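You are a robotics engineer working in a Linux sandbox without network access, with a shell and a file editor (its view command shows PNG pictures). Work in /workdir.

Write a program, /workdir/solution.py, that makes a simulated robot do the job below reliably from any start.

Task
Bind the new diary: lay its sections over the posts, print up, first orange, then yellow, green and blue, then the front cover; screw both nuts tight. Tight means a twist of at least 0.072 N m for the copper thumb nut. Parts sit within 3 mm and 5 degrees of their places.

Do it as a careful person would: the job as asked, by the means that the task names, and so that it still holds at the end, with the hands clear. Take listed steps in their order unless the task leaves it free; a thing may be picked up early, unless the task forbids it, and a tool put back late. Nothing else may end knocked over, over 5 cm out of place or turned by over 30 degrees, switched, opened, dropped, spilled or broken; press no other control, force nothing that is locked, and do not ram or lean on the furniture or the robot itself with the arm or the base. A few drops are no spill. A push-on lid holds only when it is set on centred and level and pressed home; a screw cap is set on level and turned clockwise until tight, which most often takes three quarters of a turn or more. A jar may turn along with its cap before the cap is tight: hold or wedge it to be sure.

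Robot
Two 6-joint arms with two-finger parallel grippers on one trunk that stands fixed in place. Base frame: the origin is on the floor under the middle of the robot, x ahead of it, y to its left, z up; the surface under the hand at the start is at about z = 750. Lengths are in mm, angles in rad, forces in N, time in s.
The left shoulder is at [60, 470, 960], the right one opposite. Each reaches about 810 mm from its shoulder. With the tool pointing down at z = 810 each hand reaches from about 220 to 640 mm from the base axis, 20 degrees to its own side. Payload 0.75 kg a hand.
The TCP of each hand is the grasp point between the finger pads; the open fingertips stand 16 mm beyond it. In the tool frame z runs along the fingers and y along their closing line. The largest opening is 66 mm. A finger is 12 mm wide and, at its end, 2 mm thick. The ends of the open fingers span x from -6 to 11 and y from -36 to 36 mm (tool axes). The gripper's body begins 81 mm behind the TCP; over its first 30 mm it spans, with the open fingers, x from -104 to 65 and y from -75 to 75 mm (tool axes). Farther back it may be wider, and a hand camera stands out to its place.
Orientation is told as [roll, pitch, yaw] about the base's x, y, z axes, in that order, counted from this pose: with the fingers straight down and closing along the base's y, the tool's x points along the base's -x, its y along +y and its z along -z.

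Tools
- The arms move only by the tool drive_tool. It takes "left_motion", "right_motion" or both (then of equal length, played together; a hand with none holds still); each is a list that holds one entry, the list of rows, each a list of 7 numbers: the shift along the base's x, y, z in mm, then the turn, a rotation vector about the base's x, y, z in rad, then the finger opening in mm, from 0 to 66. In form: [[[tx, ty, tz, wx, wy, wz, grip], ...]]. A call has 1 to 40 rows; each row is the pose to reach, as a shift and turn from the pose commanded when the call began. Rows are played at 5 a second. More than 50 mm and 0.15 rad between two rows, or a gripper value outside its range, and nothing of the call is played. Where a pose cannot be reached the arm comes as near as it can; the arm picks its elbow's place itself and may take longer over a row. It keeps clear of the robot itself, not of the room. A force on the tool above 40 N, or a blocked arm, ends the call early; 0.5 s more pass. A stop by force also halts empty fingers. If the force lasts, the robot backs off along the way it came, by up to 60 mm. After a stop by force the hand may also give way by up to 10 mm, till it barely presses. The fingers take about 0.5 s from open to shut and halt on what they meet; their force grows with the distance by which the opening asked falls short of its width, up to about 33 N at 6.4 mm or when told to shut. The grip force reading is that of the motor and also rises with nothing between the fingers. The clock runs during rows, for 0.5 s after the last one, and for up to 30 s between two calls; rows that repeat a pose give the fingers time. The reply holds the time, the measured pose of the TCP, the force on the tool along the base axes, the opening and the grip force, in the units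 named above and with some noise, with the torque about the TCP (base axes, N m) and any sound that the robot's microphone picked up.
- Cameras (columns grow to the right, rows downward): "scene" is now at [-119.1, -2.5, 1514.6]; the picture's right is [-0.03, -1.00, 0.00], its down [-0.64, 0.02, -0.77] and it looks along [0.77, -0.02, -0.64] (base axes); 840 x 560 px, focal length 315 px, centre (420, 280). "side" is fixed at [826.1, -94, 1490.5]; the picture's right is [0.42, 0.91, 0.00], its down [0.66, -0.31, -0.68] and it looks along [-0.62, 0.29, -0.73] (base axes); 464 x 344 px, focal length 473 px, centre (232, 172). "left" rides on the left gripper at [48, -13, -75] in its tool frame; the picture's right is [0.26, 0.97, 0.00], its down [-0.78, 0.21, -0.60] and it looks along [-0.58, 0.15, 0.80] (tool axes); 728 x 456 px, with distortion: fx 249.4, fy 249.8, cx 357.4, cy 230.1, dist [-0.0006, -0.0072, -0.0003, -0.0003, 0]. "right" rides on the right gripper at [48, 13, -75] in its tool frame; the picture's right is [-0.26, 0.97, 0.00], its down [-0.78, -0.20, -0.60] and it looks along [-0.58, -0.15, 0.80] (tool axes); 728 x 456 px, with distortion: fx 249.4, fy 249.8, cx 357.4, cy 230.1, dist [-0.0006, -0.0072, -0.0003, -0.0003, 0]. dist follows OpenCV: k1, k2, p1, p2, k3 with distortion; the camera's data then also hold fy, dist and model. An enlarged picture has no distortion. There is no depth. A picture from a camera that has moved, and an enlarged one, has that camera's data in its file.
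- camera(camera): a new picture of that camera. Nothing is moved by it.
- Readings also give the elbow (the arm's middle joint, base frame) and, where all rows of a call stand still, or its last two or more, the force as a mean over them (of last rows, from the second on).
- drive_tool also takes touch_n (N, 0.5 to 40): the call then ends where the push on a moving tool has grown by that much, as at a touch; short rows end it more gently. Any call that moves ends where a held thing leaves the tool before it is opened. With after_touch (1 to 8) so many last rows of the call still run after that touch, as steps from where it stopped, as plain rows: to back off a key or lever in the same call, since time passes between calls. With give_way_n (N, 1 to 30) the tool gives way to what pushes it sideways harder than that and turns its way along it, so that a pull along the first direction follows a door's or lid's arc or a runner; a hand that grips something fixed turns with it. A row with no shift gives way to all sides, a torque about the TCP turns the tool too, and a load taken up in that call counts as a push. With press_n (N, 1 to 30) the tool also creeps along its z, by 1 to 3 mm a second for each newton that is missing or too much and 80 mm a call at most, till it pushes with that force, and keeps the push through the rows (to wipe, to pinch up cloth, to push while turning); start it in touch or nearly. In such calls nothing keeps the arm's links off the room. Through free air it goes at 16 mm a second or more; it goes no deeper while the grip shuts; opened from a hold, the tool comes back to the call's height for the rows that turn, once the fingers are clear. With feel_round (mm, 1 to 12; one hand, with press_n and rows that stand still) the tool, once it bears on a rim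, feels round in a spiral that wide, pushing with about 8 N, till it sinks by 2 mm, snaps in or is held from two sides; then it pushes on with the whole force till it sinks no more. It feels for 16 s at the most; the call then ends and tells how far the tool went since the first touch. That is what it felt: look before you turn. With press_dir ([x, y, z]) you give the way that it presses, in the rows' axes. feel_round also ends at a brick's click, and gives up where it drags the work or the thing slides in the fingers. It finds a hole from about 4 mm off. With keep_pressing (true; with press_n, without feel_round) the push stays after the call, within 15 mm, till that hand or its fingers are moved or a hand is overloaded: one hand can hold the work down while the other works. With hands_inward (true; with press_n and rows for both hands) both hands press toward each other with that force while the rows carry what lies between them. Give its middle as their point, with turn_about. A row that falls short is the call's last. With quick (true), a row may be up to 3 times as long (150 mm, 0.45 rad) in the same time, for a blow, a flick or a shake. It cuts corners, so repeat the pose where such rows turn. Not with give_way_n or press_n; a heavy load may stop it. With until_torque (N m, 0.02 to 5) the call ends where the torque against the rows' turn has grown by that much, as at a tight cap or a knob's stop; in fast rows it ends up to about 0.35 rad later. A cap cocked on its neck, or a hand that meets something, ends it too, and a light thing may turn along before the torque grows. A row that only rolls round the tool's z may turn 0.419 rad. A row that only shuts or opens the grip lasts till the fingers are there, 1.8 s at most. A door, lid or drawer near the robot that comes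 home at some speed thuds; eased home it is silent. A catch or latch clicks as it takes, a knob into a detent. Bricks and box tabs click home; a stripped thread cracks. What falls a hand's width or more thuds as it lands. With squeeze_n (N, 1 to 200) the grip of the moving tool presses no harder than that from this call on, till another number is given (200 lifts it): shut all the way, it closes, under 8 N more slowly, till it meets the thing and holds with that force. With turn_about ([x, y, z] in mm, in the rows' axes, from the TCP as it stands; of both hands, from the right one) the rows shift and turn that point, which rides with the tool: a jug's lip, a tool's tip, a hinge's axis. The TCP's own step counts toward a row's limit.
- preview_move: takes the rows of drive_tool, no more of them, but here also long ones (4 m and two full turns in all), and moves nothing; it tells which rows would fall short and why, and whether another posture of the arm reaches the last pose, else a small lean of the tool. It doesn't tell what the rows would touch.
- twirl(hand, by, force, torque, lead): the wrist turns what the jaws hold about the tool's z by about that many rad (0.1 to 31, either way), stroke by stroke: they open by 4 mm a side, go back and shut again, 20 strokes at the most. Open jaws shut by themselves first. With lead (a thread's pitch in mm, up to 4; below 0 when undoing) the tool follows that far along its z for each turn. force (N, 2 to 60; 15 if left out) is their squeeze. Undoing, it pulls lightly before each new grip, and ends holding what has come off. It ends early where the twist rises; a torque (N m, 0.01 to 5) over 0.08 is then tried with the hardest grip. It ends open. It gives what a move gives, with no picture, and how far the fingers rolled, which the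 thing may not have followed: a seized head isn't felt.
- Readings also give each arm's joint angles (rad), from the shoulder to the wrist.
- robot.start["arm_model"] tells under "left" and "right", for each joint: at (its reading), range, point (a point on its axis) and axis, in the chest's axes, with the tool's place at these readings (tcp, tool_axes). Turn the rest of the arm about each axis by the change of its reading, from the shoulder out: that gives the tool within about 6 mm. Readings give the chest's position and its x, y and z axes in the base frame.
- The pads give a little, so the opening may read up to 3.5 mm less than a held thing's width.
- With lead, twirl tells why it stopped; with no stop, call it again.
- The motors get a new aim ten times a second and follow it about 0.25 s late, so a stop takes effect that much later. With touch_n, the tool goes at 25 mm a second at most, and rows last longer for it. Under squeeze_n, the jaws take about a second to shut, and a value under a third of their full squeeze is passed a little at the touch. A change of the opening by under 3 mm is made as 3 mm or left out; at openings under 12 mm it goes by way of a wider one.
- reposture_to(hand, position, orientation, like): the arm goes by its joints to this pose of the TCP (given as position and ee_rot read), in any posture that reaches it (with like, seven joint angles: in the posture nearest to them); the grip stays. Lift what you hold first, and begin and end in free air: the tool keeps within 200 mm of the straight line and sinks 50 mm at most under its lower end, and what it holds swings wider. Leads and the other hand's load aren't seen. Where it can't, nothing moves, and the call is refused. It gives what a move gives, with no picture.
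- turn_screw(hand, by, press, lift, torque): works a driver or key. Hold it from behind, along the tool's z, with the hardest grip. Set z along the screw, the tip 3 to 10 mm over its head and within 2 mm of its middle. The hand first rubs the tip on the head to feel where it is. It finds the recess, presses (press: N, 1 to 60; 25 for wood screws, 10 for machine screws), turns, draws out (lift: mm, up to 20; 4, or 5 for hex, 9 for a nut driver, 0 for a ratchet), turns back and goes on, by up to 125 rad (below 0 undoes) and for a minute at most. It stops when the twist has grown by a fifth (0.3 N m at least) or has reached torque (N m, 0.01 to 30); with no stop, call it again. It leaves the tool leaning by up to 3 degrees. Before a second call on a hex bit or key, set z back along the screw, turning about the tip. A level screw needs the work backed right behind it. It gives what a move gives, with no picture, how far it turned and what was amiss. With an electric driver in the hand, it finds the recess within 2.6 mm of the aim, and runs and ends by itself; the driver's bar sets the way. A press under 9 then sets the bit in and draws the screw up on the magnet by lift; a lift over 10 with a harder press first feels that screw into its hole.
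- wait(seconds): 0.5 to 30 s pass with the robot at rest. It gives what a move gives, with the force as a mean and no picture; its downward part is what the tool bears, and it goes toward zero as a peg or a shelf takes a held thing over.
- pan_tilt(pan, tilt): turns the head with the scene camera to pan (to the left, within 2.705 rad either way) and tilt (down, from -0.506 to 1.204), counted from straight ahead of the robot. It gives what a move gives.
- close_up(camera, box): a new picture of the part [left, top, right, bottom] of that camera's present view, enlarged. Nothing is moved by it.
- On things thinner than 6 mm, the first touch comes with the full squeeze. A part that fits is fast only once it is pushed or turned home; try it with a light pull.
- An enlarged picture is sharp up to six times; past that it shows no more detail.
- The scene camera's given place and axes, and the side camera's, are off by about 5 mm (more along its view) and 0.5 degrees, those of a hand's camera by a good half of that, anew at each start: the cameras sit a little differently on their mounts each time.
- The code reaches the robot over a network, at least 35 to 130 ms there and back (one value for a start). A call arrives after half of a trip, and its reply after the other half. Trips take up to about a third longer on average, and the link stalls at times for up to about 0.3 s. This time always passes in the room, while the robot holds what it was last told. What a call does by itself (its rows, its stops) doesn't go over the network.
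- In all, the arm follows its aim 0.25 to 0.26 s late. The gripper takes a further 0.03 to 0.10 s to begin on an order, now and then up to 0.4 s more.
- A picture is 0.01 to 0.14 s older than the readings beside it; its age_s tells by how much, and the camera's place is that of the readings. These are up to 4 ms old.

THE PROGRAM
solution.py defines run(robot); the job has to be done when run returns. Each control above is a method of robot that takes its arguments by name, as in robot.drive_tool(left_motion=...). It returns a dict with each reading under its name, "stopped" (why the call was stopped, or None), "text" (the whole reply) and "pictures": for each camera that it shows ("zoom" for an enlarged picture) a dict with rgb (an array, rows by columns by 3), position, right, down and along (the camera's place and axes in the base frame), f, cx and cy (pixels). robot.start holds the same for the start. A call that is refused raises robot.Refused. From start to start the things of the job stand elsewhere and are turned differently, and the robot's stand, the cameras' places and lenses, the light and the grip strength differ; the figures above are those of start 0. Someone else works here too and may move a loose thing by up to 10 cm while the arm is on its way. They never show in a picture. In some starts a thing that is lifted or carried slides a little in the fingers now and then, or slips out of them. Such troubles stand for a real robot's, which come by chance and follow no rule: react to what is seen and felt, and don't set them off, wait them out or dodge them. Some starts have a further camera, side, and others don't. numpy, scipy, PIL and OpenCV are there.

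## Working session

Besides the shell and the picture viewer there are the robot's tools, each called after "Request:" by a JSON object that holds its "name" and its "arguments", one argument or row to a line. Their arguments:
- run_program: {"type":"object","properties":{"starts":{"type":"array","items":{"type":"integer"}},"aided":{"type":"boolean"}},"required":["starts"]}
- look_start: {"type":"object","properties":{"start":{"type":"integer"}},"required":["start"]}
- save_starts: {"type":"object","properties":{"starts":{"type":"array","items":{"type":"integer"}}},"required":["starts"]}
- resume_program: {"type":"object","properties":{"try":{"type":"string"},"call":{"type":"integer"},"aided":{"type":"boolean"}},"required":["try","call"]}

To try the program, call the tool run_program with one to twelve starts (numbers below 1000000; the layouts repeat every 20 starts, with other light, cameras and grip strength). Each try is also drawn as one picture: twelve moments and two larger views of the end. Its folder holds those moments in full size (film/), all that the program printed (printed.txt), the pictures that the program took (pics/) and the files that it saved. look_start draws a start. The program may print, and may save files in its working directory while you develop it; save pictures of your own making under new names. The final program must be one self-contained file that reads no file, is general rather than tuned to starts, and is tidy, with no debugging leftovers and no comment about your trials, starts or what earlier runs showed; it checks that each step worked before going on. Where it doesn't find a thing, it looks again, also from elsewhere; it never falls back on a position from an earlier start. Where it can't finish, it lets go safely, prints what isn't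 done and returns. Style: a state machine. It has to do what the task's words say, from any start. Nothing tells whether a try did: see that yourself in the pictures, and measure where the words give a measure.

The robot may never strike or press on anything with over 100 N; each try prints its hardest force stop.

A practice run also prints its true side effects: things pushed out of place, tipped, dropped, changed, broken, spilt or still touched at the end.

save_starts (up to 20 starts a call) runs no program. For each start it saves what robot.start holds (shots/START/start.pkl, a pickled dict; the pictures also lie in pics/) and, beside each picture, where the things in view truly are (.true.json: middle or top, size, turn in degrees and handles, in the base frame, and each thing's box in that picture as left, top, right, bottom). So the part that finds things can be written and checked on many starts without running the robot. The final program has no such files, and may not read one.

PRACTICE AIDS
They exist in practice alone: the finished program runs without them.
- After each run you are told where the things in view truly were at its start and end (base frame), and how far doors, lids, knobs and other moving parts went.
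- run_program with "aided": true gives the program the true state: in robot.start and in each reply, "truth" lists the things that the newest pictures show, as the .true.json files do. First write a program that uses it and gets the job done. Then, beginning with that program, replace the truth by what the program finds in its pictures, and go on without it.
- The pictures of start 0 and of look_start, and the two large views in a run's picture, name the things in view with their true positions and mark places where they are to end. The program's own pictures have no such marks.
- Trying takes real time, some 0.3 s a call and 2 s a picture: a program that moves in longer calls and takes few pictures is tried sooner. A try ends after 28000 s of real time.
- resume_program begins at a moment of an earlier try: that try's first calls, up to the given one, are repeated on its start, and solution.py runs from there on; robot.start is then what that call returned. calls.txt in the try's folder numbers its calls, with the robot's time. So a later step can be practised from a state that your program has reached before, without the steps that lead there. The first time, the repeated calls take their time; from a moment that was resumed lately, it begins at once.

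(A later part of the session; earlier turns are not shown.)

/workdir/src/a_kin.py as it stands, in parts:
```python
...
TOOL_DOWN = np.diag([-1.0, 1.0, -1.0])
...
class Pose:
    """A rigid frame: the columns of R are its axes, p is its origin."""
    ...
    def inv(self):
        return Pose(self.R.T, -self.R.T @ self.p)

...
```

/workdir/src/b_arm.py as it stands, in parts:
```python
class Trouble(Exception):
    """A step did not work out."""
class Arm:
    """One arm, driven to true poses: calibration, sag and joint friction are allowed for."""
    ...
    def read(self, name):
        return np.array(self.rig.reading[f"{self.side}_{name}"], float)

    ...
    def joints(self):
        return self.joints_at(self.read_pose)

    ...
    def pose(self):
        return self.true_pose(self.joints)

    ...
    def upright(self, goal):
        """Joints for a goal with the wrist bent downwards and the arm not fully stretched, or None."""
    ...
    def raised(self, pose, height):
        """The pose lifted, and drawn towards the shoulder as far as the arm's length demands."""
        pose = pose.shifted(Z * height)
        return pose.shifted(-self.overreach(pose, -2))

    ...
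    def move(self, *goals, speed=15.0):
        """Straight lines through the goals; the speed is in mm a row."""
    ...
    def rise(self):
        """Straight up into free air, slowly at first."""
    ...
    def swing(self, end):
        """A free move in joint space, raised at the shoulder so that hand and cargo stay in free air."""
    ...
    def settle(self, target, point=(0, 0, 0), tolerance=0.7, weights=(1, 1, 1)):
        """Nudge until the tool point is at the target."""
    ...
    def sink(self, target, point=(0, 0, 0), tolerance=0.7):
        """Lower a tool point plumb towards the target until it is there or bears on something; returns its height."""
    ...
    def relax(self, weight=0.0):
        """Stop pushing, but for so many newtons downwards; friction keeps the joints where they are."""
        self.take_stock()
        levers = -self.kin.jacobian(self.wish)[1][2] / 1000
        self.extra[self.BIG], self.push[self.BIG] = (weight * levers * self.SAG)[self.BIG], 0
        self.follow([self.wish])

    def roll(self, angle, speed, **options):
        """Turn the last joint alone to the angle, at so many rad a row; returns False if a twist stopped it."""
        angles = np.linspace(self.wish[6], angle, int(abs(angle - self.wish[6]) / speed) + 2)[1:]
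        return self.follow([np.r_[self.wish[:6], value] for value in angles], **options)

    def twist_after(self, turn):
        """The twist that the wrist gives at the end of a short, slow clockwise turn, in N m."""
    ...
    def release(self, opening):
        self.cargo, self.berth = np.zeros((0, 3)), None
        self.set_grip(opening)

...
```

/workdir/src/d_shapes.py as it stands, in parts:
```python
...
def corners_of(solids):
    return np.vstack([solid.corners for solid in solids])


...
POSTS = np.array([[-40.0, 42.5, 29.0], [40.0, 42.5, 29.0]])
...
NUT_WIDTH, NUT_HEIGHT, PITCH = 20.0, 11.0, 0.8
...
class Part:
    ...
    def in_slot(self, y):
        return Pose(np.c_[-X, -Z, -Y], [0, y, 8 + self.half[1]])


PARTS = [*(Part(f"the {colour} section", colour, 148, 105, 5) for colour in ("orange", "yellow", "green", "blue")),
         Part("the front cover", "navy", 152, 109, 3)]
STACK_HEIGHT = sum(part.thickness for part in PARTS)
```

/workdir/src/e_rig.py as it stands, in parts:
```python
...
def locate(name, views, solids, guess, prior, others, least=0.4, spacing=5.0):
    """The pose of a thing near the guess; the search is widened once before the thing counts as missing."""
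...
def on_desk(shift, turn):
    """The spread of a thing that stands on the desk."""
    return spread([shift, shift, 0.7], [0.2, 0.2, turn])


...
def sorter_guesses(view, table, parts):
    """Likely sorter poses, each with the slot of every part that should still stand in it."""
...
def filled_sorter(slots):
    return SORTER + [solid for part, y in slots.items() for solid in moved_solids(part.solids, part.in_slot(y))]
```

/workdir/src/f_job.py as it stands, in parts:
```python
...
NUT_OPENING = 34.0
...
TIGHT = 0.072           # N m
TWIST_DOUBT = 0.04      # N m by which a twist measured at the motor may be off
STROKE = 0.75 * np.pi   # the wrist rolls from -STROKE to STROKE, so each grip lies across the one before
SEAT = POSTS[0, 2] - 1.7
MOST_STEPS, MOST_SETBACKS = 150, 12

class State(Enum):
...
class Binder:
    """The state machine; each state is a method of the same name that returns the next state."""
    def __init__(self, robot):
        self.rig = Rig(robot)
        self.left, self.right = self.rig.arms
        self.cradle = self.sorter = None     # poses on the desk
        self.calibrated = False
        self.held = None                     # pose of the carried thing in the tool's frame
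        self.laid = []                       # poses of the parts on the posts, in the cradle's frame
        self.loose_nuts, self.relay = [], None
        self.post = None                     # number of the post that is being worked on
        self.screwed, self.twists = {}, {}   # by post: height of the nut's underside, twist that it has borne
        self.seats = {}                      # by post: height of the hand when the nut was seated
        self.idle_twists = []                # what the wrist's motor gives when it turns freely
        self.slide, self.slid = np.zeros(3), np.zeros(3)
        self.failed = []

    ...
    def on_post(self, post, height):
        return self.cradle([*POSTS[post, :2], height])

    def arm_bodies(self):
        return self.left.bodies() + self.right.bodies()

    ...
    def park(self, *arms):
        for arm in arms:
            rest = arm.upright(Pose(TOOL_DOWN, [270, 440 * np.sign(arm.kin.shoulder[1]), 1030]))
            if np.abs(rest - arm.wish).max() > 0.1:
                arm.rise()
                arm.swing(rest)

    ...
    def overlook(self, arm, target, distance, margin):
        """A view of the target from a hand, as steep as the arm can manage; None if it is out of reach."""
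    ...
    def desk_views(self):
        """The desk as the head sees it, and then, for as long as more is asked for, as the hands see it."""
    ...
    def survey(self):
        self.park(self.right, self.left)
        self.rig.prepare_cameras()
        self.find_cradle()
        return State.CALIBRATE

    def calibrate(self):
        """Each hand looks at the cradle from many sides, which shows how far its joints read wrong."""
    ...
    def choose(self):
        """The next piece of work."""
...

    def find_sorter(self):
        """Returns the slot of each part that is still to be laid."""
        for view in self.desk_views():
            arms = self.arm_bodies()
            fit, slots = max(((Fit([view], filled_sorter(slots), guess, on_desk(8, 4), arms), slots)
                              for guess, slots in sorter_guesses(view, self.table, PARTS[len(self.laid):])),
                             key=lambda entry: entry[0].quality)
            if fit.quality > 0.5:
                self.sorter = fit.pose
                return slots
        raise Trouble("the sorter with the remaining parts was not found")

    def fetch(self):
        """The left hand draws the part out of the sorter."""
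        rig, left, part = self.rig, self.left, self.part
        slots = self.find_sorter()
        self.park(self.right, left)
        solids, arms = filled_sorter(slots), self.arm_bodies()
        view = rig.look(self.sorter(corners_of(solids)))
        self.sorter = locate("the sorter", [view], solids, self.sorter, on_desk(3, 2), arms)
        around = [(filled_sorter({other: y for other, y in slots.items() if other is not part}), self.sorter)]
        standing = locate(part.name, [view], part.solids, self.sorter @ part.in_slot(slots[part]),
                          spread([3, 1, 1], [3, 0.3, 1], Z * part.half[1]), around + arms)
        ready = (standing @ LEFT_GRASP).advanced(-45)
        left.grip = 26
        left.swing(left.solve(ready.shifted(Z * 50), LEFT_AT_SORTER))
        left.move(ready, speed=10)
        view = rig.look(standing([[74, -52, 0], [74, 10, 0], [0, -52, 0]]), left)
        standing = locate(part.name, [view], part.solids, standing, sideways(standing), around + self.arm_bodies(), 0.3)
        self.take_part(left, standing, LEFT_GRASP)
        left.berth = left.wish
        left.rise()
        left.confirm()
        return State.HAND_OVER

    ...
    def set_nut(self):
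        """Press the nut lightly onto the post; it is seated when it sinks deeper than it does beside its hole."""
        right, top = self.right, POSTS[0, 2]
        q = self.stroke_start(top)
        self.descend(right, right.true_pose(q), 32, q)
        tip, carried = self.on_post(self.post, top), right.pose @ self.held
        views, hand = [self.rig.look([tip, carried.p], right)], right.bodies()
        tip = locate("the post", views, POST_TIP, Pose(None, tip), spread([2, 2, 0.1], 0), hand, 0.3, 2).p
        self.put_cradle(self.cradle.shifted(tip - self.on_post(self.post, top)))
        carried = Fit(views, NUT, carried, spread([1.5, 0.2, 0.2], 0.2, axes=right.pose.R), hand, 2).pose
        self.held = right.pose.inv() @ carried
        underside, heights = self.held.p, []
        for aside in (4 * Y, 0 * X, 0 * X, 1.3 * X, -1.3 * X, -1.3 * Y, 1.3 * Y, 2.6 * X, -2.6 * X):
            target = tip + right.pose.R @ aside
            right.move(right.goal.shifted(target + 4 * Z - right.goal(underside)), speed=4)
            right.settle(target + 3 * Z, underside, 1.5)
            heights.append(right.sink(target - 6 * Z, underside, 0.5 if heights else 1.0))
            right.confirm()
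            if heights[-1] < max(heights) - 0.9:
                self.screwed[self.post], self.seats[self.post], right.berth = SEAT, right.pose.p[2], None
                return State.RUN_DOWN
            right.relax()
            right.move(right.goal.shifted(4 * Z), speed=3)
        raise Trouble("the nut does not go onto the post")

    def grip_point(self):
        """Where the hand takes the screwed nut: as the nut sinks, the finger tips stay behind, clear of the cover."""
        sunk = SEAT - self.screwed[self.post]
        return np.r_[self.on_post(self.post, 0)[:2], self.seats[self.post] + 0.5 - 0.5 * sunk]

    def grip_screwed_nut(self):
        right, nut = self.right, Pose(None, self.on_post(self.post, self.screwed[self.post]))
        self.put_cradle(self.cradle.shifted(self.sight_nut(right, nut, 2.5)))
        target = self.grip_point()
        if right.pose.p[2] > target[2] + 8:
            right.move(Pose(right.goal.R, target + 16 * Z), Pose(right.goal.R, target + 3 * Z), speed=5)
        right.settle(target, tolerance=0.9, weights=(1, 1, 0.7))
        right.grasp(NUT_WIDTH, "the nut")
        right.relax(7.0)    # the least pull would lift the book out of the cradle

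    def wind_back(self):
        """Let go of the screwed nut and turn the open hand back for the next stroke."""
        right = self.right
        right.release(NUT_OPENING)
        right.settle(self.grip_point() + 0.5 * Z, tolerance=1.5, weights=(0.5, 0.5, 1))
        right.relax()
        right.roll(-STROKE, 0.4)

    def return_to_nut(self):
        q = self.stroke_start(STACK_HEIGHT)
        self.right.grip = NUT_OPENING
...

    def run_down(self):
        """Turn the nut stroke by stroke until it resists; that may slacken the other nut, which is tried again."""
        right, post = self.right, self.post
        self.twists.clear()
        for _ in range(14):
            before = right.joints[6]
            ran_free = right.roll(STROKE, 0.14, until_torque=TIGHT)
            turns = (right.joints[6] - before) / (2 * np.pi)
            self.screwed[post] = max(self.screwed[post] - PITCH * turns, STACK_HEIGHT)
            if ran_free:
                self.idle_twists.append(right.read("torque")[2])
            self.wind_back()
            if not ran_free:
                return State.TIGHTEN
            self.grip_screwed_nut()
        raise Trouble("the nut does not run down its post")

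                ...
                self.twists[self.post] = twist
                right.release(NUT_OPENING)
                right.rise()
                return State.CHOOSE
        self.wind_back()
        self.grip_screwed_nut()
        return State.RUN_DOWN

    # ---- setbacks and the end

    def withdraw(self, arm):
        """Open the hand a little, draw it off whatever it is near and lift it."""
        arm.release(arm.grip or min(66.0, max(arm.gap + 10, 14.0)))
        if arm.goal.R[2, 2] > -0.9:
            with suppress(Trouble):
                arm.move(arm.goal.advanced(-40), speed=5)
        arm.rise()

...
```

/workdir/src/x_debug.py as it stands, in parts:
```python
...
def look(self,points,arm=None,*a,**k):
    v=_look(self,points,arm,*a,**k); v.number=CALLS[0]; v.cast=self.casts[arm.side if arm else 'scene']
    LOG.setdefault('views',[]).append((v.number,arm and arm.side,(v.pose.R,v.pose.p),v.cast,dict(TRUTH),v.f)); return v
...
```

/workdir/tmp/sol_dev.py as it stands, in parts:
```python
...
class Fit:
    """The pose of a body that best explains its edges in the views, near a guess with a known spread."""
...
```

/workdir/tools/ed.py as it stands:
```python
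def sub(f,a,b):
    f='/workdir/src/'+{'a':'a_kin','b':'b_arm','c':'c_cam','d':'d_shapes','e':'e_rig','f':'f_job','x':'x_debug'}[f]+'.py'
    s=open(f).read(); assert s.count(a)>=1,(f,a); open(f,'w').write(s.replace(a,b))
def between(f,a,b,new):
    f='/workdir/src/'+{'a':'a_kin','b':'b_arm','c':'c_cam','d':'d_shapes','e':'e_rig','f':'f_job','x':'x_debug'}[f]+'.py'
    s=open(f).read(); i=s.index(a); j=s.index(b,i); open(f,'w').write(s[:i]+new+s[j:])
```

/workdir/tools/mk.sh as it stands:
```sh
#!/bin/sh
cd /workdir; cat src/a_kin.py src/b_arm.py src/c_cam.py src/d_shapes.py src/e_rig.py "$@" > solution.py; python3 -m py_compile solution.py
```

```bash
cd /workdir && PYTHONPATH=tools python3 - <<'E'
from ed import *
sub('f','SEAT = POSTS[0, 2] - 1.7\n','SEAT = POSTS[0, 2] - 1.2\n')
sub('f','''        self.seats = {}                      # by post: height of the hand when the nut was seated
''','''        self.floors = {}                     # by post: height of the hand when its finger tips touch the cover
''')
sub('f','''                self.screwed[self.post], self.seats[self.post], right.berth = SEAT, right.pose.p[2], None
''','''                self.screwed[self.post], right.berth = SEAT, None
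''')
between('f','    def grip_point(self):','    def grip_screwed_nut(self):','''    def grip_point(self):
        """Where the hand takes the screwed nut, with the finger tips clear of the cover."""
        return self.on_post(self.post, self.floors.get(self.post, STACK_HEIGHT + 16) + 4)

''')
sub('f','''        right.release(NUT_OPENING)
        right.settle(self.grip_point() + 0.5 * Z, tolerance=1.5, weights=(0.5, 0.5, 1))
''','''        right.release(NUT_OPENING)
        if self.post not in self.floors:
            floor = right.sink(self.grip_point() - 9 * Z, tolerance=1.5) - self.cradle.p[2]
            self.floors[self.post] = np.clip(floor, STACK_HEIGHT + 14, STACK_HEIGHT + 19)
            right.relax()
        right.settle(self.grip_point(), tolerance=1.5, weights=(0.5, 0.5, 1))
''')
between('f','    def run_down(self):','    # ---- setbacks and the end','''    def count_turn(self, angle):
        self.screwed[self.post] = max(self.screwed[self.post] - PITCH * angle / (2 * np.pi), STACK_HEIGHT)

    def run_down(self):
        """Turn the nut stroke by stroke until it resists; that may slacken the other nut, which is tried again."""
        right, post, snags = self.right, self.post, 0
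        self.twists.clear()
        for _ in range(18):
            before = right.joints[6]
            ran_free = right.roll(STROKE, 0.14, until_torque=TIGHT * (1 + snags / 3))
            self.count_turn(right.joints[6] - before)
            if ran_free:
                self.idle_twists.append(right.read("torque")[2])
            snagged = not ran_free and self.screwed[post] > STACK_HEIGHT + PITCH / 4 and snags < 3
            if snagged:
                snags += 1
                self.floors.pop(post, None)
            self.wind_back()
            if not ran_free and not snagged:
                return State.TIGHTEN
            self.grip_screwed_nut()
        raise Trouble("the nut does not run down its post")

    def tighten(self):
        """Turn the nut on in small steps until its twist, less that of the idle wrist, is surely enough."""
        right = self.right
        self.idle_twists.append(right.twist_after(0.25))
        idle = max(self.idle_twists[-1], np.median(self.idle_twists))
        self.grip_screwed_nut()
        for turn in (0.16, *[0.08] * 6):
            twist = right.twist_after(turn) - idle
            self.count_turn(turn)
            if twist > TIGHT + TWIST_DOUBT:
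                self.twists[self.post] = twist
                right.release(NUT_OPENING)
                right.rise()
                return State.CHOOSE
        self.wind_back()
        self.grip_screwed_nut()
        return State.RUN_DOWN

''')
E
cat tools/ed.py; grep -n "def run_down\|setbacks and the end\|def grip_screwed_nut\|def grip_point" src/f_job.py; cat src/a_kin.py; cat tools/show.py; cat tmp/n21.py
```

```text
def sub(f,a,b):
    f='/workdir/src/'+{'a':'a_kin','b':'b_arm','c':'c_cam','d':'d_shapes','e':'e_rig','f':'f_job','x':'x_debug'}[f]+'.py'
    s=open(f).read(); assert s.count(a)>=1,(f,a); open(f,'w').write(s.replace(a,b))
def between(f,a,b,new):
    f='/workdir/src/'+{'a':'a_kin','b':'b_arm','c':'c_cam','d':'d_shapes','e':'e_rig','f':'f_job','x':'x_debug'}[f]+'.py'
    s=open(f).read(); i=s.index(a); j=s.index(b,i); open(f,'w').write(s[:i]+new+s[j:])
563:    def grip_point(self):
567:    def grip_screwed_nut(self):
598:    def run_down(self):
636:    # ---- setbacks and the end
from contextlib import suppress
from enum import Enum, auto
from functools import cache

import cv2
import numpy as np
from scipy.optimize import least_squares, linear_sum_assignment
from scipy.spatial import ConvexHull
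from scipy.spatial.transform import Rotation

X, Y, Z = np.eye(3)
OCTAHEDRON = np.r_[np.eye(3), -np.eye(3)]
TOOL_DOWN = np.diag([-1.0, 1.0, -1.0])


# ---------------------------------------------------------------- geometry

def unit(v):
    v = np.asarray(v, float)
    return v / np.linalg.norm(v, axis=-1, keepdims=True)


def rot(vector):
    return cv2.Rodrigues(np.asarray(vector, float))[0]


def rotvec(matrix):
    return Rotation.from_matrix(matrix).as_rotvec()


class Pose:
    """A rigid frame: the columns of R are its axes, p is its origin."""

    def __init__(self, R=None, p=None):
        self.R = np.eye(3) if R is None else np.array(R, float)
        self.p = np.zeros(3) if p is None else np.array(p, float)

    def __matmul__(self, other):
        return Pose(self.R @ other.R, self.R @ other.p + self.p)

    def __call__(self, points):
        return np.asarray(points, float) @ self.R.T + self.p

    def inv(self):
        return Pose(self.R.T, -self.R.T @ self.p)

    def shifted(self, shift):
        return Pose(self.R, self.p + shift)

    def advanced(self, distance):
        return self.shifted(distance * self.R[:, 2])

    def turned(self, vector, about=None):
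        about = self.p if about is None else np.asarray(about, float)
        turn = rot(vector)
        return Pose(turn @ self.R, about + turn @ (self.p - about))

    def step_to(self, other):
        return np.r_[other.p - self.p, rotvec(other.R @ self.R.T)]

    def stepped(self, step):
        return Pose(rot(step[3:6]) @ self.R, self.p + step[:3])


def flat_pose(position, yaw):
    return Pose(rot(Z * np.radians(yaw)), position)


def frame(y, z, p):
    z = unit(z)
    x = unit(np.cross(y, z))
    return Pose(np.c_[x, np.cross(z, x), z], p)


# ---------------------------------------------------------------- arms

LONGEST_STRETCH = 598.0    # from shoulder to wrist, with the elbow still a little bent
FREE_AIR = 890.0           # nothing on the desk stands higher


class Kinematics:
    """Forward and inverse kinematics from the arm model that the robot reports."""

    def __init__(self, model, chest):
        self.at = np.array(model["at"])
        self.low, self.high = np.array(model["range"]).T
        self.points = chest(model["point"])
        self.axes = np.array(model["axis"]) @ chest.R.T
        self.joints = [i for i in range(7) if self.high[i] > self.low[i]]
        axes = model["tool_axes"]
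        self.tool = chest @ frame(axes[1], axes[2], model["tcp"])
        self.shoulder = self.points[1]
        self.hand_length = np.linalg.norm(self.tool.p - self.points[5])

    def chain(self, q):
        link, points, axes = Pose(), self.points.copy(), np.zeros((7, 3))
        for i in self.joints:
            points[i], axes[i] = link(self.points[i]), link.R @ unit(self.axes[i])
            link = link.turned(axes[i] * (q[i] - self.at[i]), points[i])
        return link @ self.tool, points, axes

    def forward(self, q):
        return self.chain(q)[0]

    def jacobian(self, q):
        pose, points, axes = self.chain(q)
        return pose, np.c_[np.cross(axes, pose.p - points), axes].T

    def inverse(self, goal, seed, margin=0.05):
        """Joint angles near the seed that reach the goal, or None."""
        q = np.array(seed, float)
        weight = np.array([1, 1, 1, 200, 200, 200.0])
        for _ in range(80):
            pose, jacobian = self.jacobian(q)
            error = pose.step_to(goal) * weight
            if np.linalg.norm(error) < 0.02:
                return q
            jacobian = jacobian * weight[:, None]
            step = jacobian.T @ np.linalg.solve(jacobian @ jacobian.T + 25 * np.eye(6), error)
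            q += step * min(1.0, 0.3 / np.abs(step).max())
            q[self.joints] = np.clip(q, self.low + margin, self.high - margin)[self.joints]
        return None

    def load(self, q):
        """Rough torque of the arm's own weight about each joint, in N m."""
        tool, points, axes = self.chain(q)
        torque = np.zeros(7)
        for last, mass, centre in ((1, 0.8, (points[1] + points[3]) / 2), (3, 0.7, (points[3] + points[5]) / 2),
                                   (6, 0.8, tool([-10, 0, -120]))):
            arm = (centre - points)[:last + 1] / 1000
            torque[:last + 1] += 9.81 * mass * (arm[:, 0] * axes[:last + 1, 1] - arm[:, 1] * axes[:last + 1, 0])
        return torque
"""show.py RUN fit-indices... : overlay logged fits (env REFIT=1 refits; W,H,COLS set the sheet)"""
import sys,os; sys.path.insert(0,'/workdir/tools')
from common import *
for f in ['a_kin','b_arm','c_cam','d_shapes','e_rig']: exec(open(f'/workdir/src/{f}.py').read())
def rundir(r): return r if os.path.isdir(r) else sorted(glob.glob(f'/workdir/runs/*{r}'))[-1]
import functools
@functools.lru_cache(4)
def getlog(run): return pickle.load(open(run+'/log.pkl','rb'))
def picfile(run,n):
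    ns=[v[0] for v in getlog(run)['views']]; fs=sorted(glob.glob(run+'/pics/*_zoom.png'),key=lambda f:int(os.path.basename(f).split('_')[0]))
    return fs[len(fs)-len(ns)+ns.index(n)]
def getview(run,n,pose=None,cast=None):
    if pose is None: pose,cast=[(v[2],v[3]) for v in getlog(run)['views'] if v[0]==n][0]
    pic=loadpic(picfile(run,n)); e=[v for v in getlog(run)['views'] if v[0]==n][0]
    v=View(pic,cast,e[5]/pic['f'] if len(e)>5 else 1.0); v.pose=Pose(*pose); return v
def getfit(run,F):
    S=lambda ss:[Solid(*s) for s in ss]
    return [getview(run,*v) for v in F['views']],S(F['solids']),Pose(*F['guess']),F['prior'],[(S(s),Pose(*p)) for s,p in F['others']]
if __name__=='__main__':
    run=rundir(sys.argv[1]); log=pickle.load(open(run+'/log.pkl','rb')); ims=[];lab=[]
    for i in sys.argv[2:]:
        if i[0]=='p': ims.append(loadpic(picfile(run,int(i[1:])))['rgb']); lab.append(i); continue
        F=log['fits'][int(i)]; vs,S,g,pr,oth=getfit(run,F); pose=Pose(*F['pose'])
        if os.environ.get('REFIT'):
            f=Fit(vs,S,g,pr,oth,*F['a'],**F['k']); pose=f.pose; print(i,f.quality,f.support,g.step_to(pose))
        for v in vs: ims.append(draw(v,S,pose,oth,Outline=Outline,crop=not os.environ.get('FULL'))); lab.append(f"{i} {F['who']} {F['q']:.2f}")
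    e=os.environ.get; sheet(ims,int(e('COLS',min(3,len(ims)))),int(e('W',500)),int(e('H',380)),labels=lab)

def experiment(job):
    job.survey(); job.calibrate(); slots=job.find_sorter()
    ob=Binder.obstacles
    Binder.obstacles=lambda j: ob(j)+[([Solid(corners_of(filled_sorter(slots)),"wood")],j.sorter)]
    job.failed.append(State.PICK_NUT); job.find_nut()
    away=2
    for i in range(7):
        try:
            nut=job.loose_nuts[0]; place=job.place_of(nut)
            t=min(TRUTH['nuts'],key=lambda t:np.linalg.norm(t['centre']-place))['tilt']
            print('STEP',i,'true tilt',t,'seen',nut.R[:,2].round(2))
            if t>150: nut=job.loose_nuts[0]=resting_nut(place,180); away=0
            if t<30: nut=job.loose_nuts[0]=resting_nut(place)
            if t<30 and not away: break
            if away: job.loose_nuts[0]=nut@Pose(rot(X*np.pi),[0,0,11])
            job.pick_nut()
            if job.pass_nut() is State.FIND_NUT: job.find_nut()
        except Trouble as e:
            print('TROUBLE',e)
            for a in job.rig.arms: job.withdraw(a)
            job.find_nut()
def _run(robot): experiment(Binder(robot))
```

```bash
cd /workdir && for r in runs/*_start*; do if [ -f $r/printed.txt ]; then a=$(grep -c "^== .* hand_over" $r/printed.txt); b=$(grep -c "^== .* \(set_nut\|pass_nut\)" $r/printed.txt); c=$(awk '/^== /{s=$3} /drive_tool.*left the tool/{printf s" "}' $r/printed.txt); [ "$a$b$c" != "00" ] && echo "$(basename $r) $a $b $c"; fi; done | tr '\n' ';'; python3 tools/show.py 045_start203 p317 p319 p321 p295
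```

```text
011_start0 1 0 ;012_start11 4 0 ;012_start2 5 0 ;012_start5 5 0 ;022_start2 0 0 dummy ;024_start2 0 0 dummy ;026_start25 5 2 ;026_start31 4 0 ;030_start25 5 3 pick_nut ;030_start29 5 0 ;030_start31 5 2 tighten ;030_start32 5 2 ;031_start25 0 0  ;035_start56 5 2 ;035_start73 5 1 ;039_start49 5 3 ;039_start56 5 2 ;039_start61 5 2 ;040_start56 0 2 ;042_start103 5 2 ;042_start104 5 4 ;042_start107 5 2 pick_nut ;042_start110 5 3 ;042_start112 5 2 ;042_start113 5 2 ;042_start118 5 2 ;043_start107 0 1 ;043_start142 0 5 ;043_start153 0 6 ;044_start130 0 5 ;044_start138 0 5 ;044_start153 0 4 ;044_start169 0 3 pick_nut ;045_start203 4 0 fetch ;045_start207 5 1 ;045_start209 5 3 ;045_start220 5 5 ;045_start225 5 4 ;045_start226 5 4 ;045_start231 5 2 ;045_start234 5 3 ;
```

View /workdir/tmp/m.png

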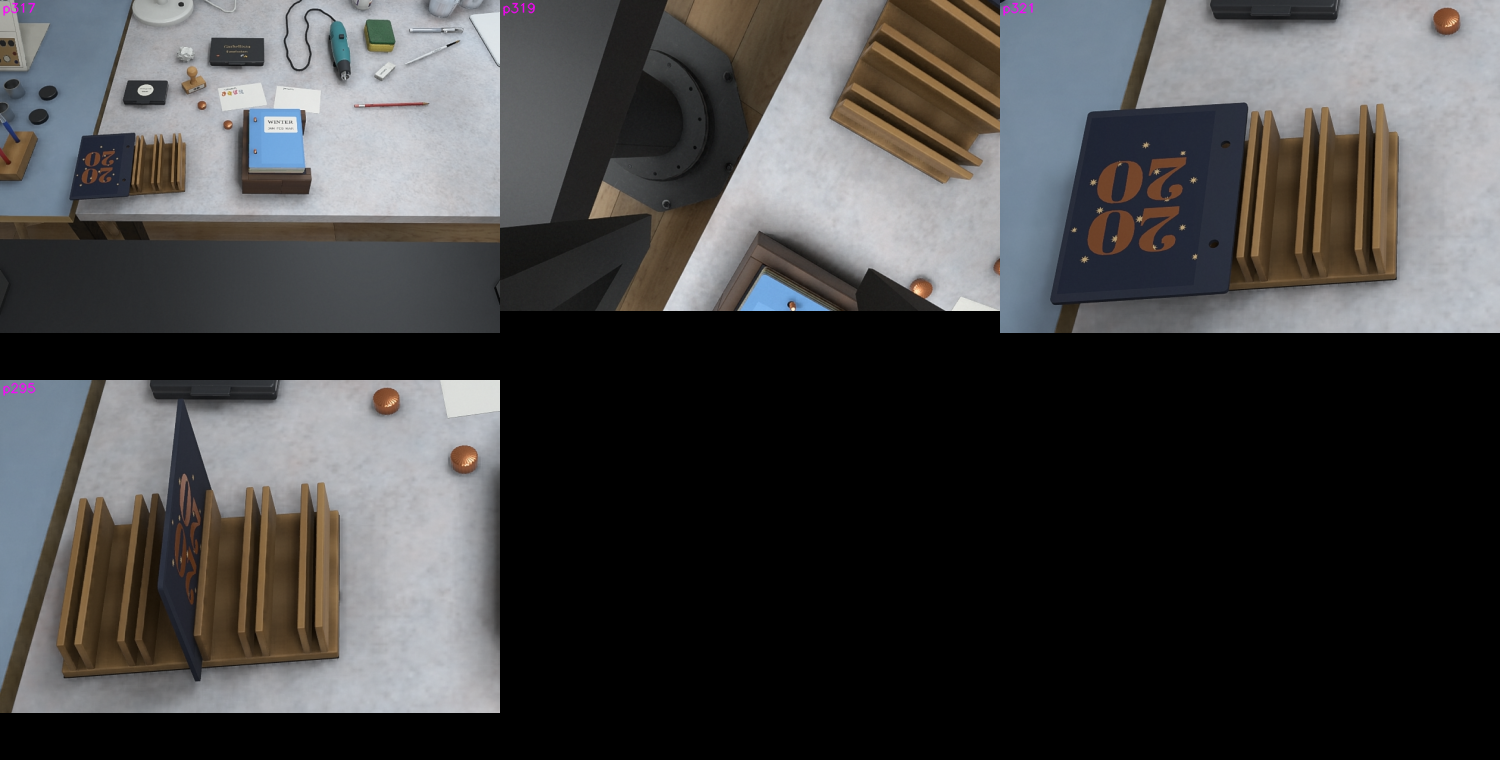

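```bash
cd /workdir && PYTHONPATH=tools python3 - <<'E'
from ed import *
between('f','    def find_sorter(self):','        around = [(filled_sorter({other','''    def find_sorter(self):
        """Returns a close view of the sorter. Its slots are told apart at first, while all of them are filled."""
        parts = PARTS[len(self.laid):]
        known = {part: y for part, y in self.slots.items() if part in parts}
        for view in self.desk_views():
            guesses = sorter_guesses(view, self.table, parts)
            if known:
                moved = [pose @ Pose(None, Y * (slots[parts[-1]] - known[parts[-1]])) for pose, slots in guesses]
                guesses = [(pose, known) for pose in (self.sorter, *moved)]
            fit, slots = max(((Fit([view], filled_sorter(slots), guess, on_desk(8, 4), self.arm_bodies()), slots)
                              for guess, slots in guesses), key=lambda entry: entry[0].quality)
            if fit.quality > 0.5:
                self.park(self.right, self.left)
                solids = filled_sorter(slots)
                view = self.rig.look(fit.pose(corners_of(solids)))
                self.sorter = locate("the sorter", [view], solids, fit.pose, on_desk(3, 2), self.arm_bodies())
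                self.slots = slots
                return view
        raise Trouble("the sorter with the remaining parts was not found")

    def fetch(self):
        """The left hand draws the part out of the sorter."""
        rig, left, part = self.rig, self.left, self.part
        view = self.find_sorter()
        slots, arms = self.slots, self.arm_bodies()
''')
sub('f','''        self.calibrated = False
''','''        self.slots = {}                      # by part: where it stands in the sorter
        self.calibrated = False
''')
E
cat > tmp/n22.py <<'E'

def experiment(job):
    rnd=np.random.default_rng(int(abs(job.right.read('position')[0])*10)); left=job.left
    job.survey(); job.calibrate(); k=int(rnd.integers(5))
    for i in range(k):
        job.fetch()
        left.swing(left.upright(Pose(TOOL_DOWN,[60,150,1080]))); left.release(40)
        job.laid.append(Pose(None,[0,0,-500]))
    orig=Arm.rise
    def rise(a):
        start=a.goal; h=rnd.uniform(70,125); print('DROP',job.part.name,'h %.0f'%h)
        a.move(a.raised(start,40),speed=5); a.move(a.raised(start,h)); a.release(14); Arm.rise=orig
        raise Trouble('dropped')
    for i in range(4):
        Arm.rise=rise
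        try: job.fetch()
        except Trouble as e:
            print('TROUBLE',e); Arm.rise=orig
            if 'dropped' not in str(e): break
        job.withdraw(left); job.park(left)
        job.choose()
        job.rig.look(job.sorter([0,0,60]),None,170)
        t=TRUTH[job.part.name.split()[1]]; d=job.sorter.inv()(t['centre'])-job.part.in_slot(job.slots[job.part]).p
        print('LANDED',CALLS[0],job.part.name,d.round(0),t['yaw'],t['tilt'],t['foot_top_z'])
        if np.linalg.norm(d[1:])>4:
            job.overlook(left,np.array(t['centre']),300,130); break
def _run(robot): experiment(Binder(robot))
E
tools/mk.sh src/f_job.py src/x_debug.py tmp/n22.py
```

```text
(no output)
```

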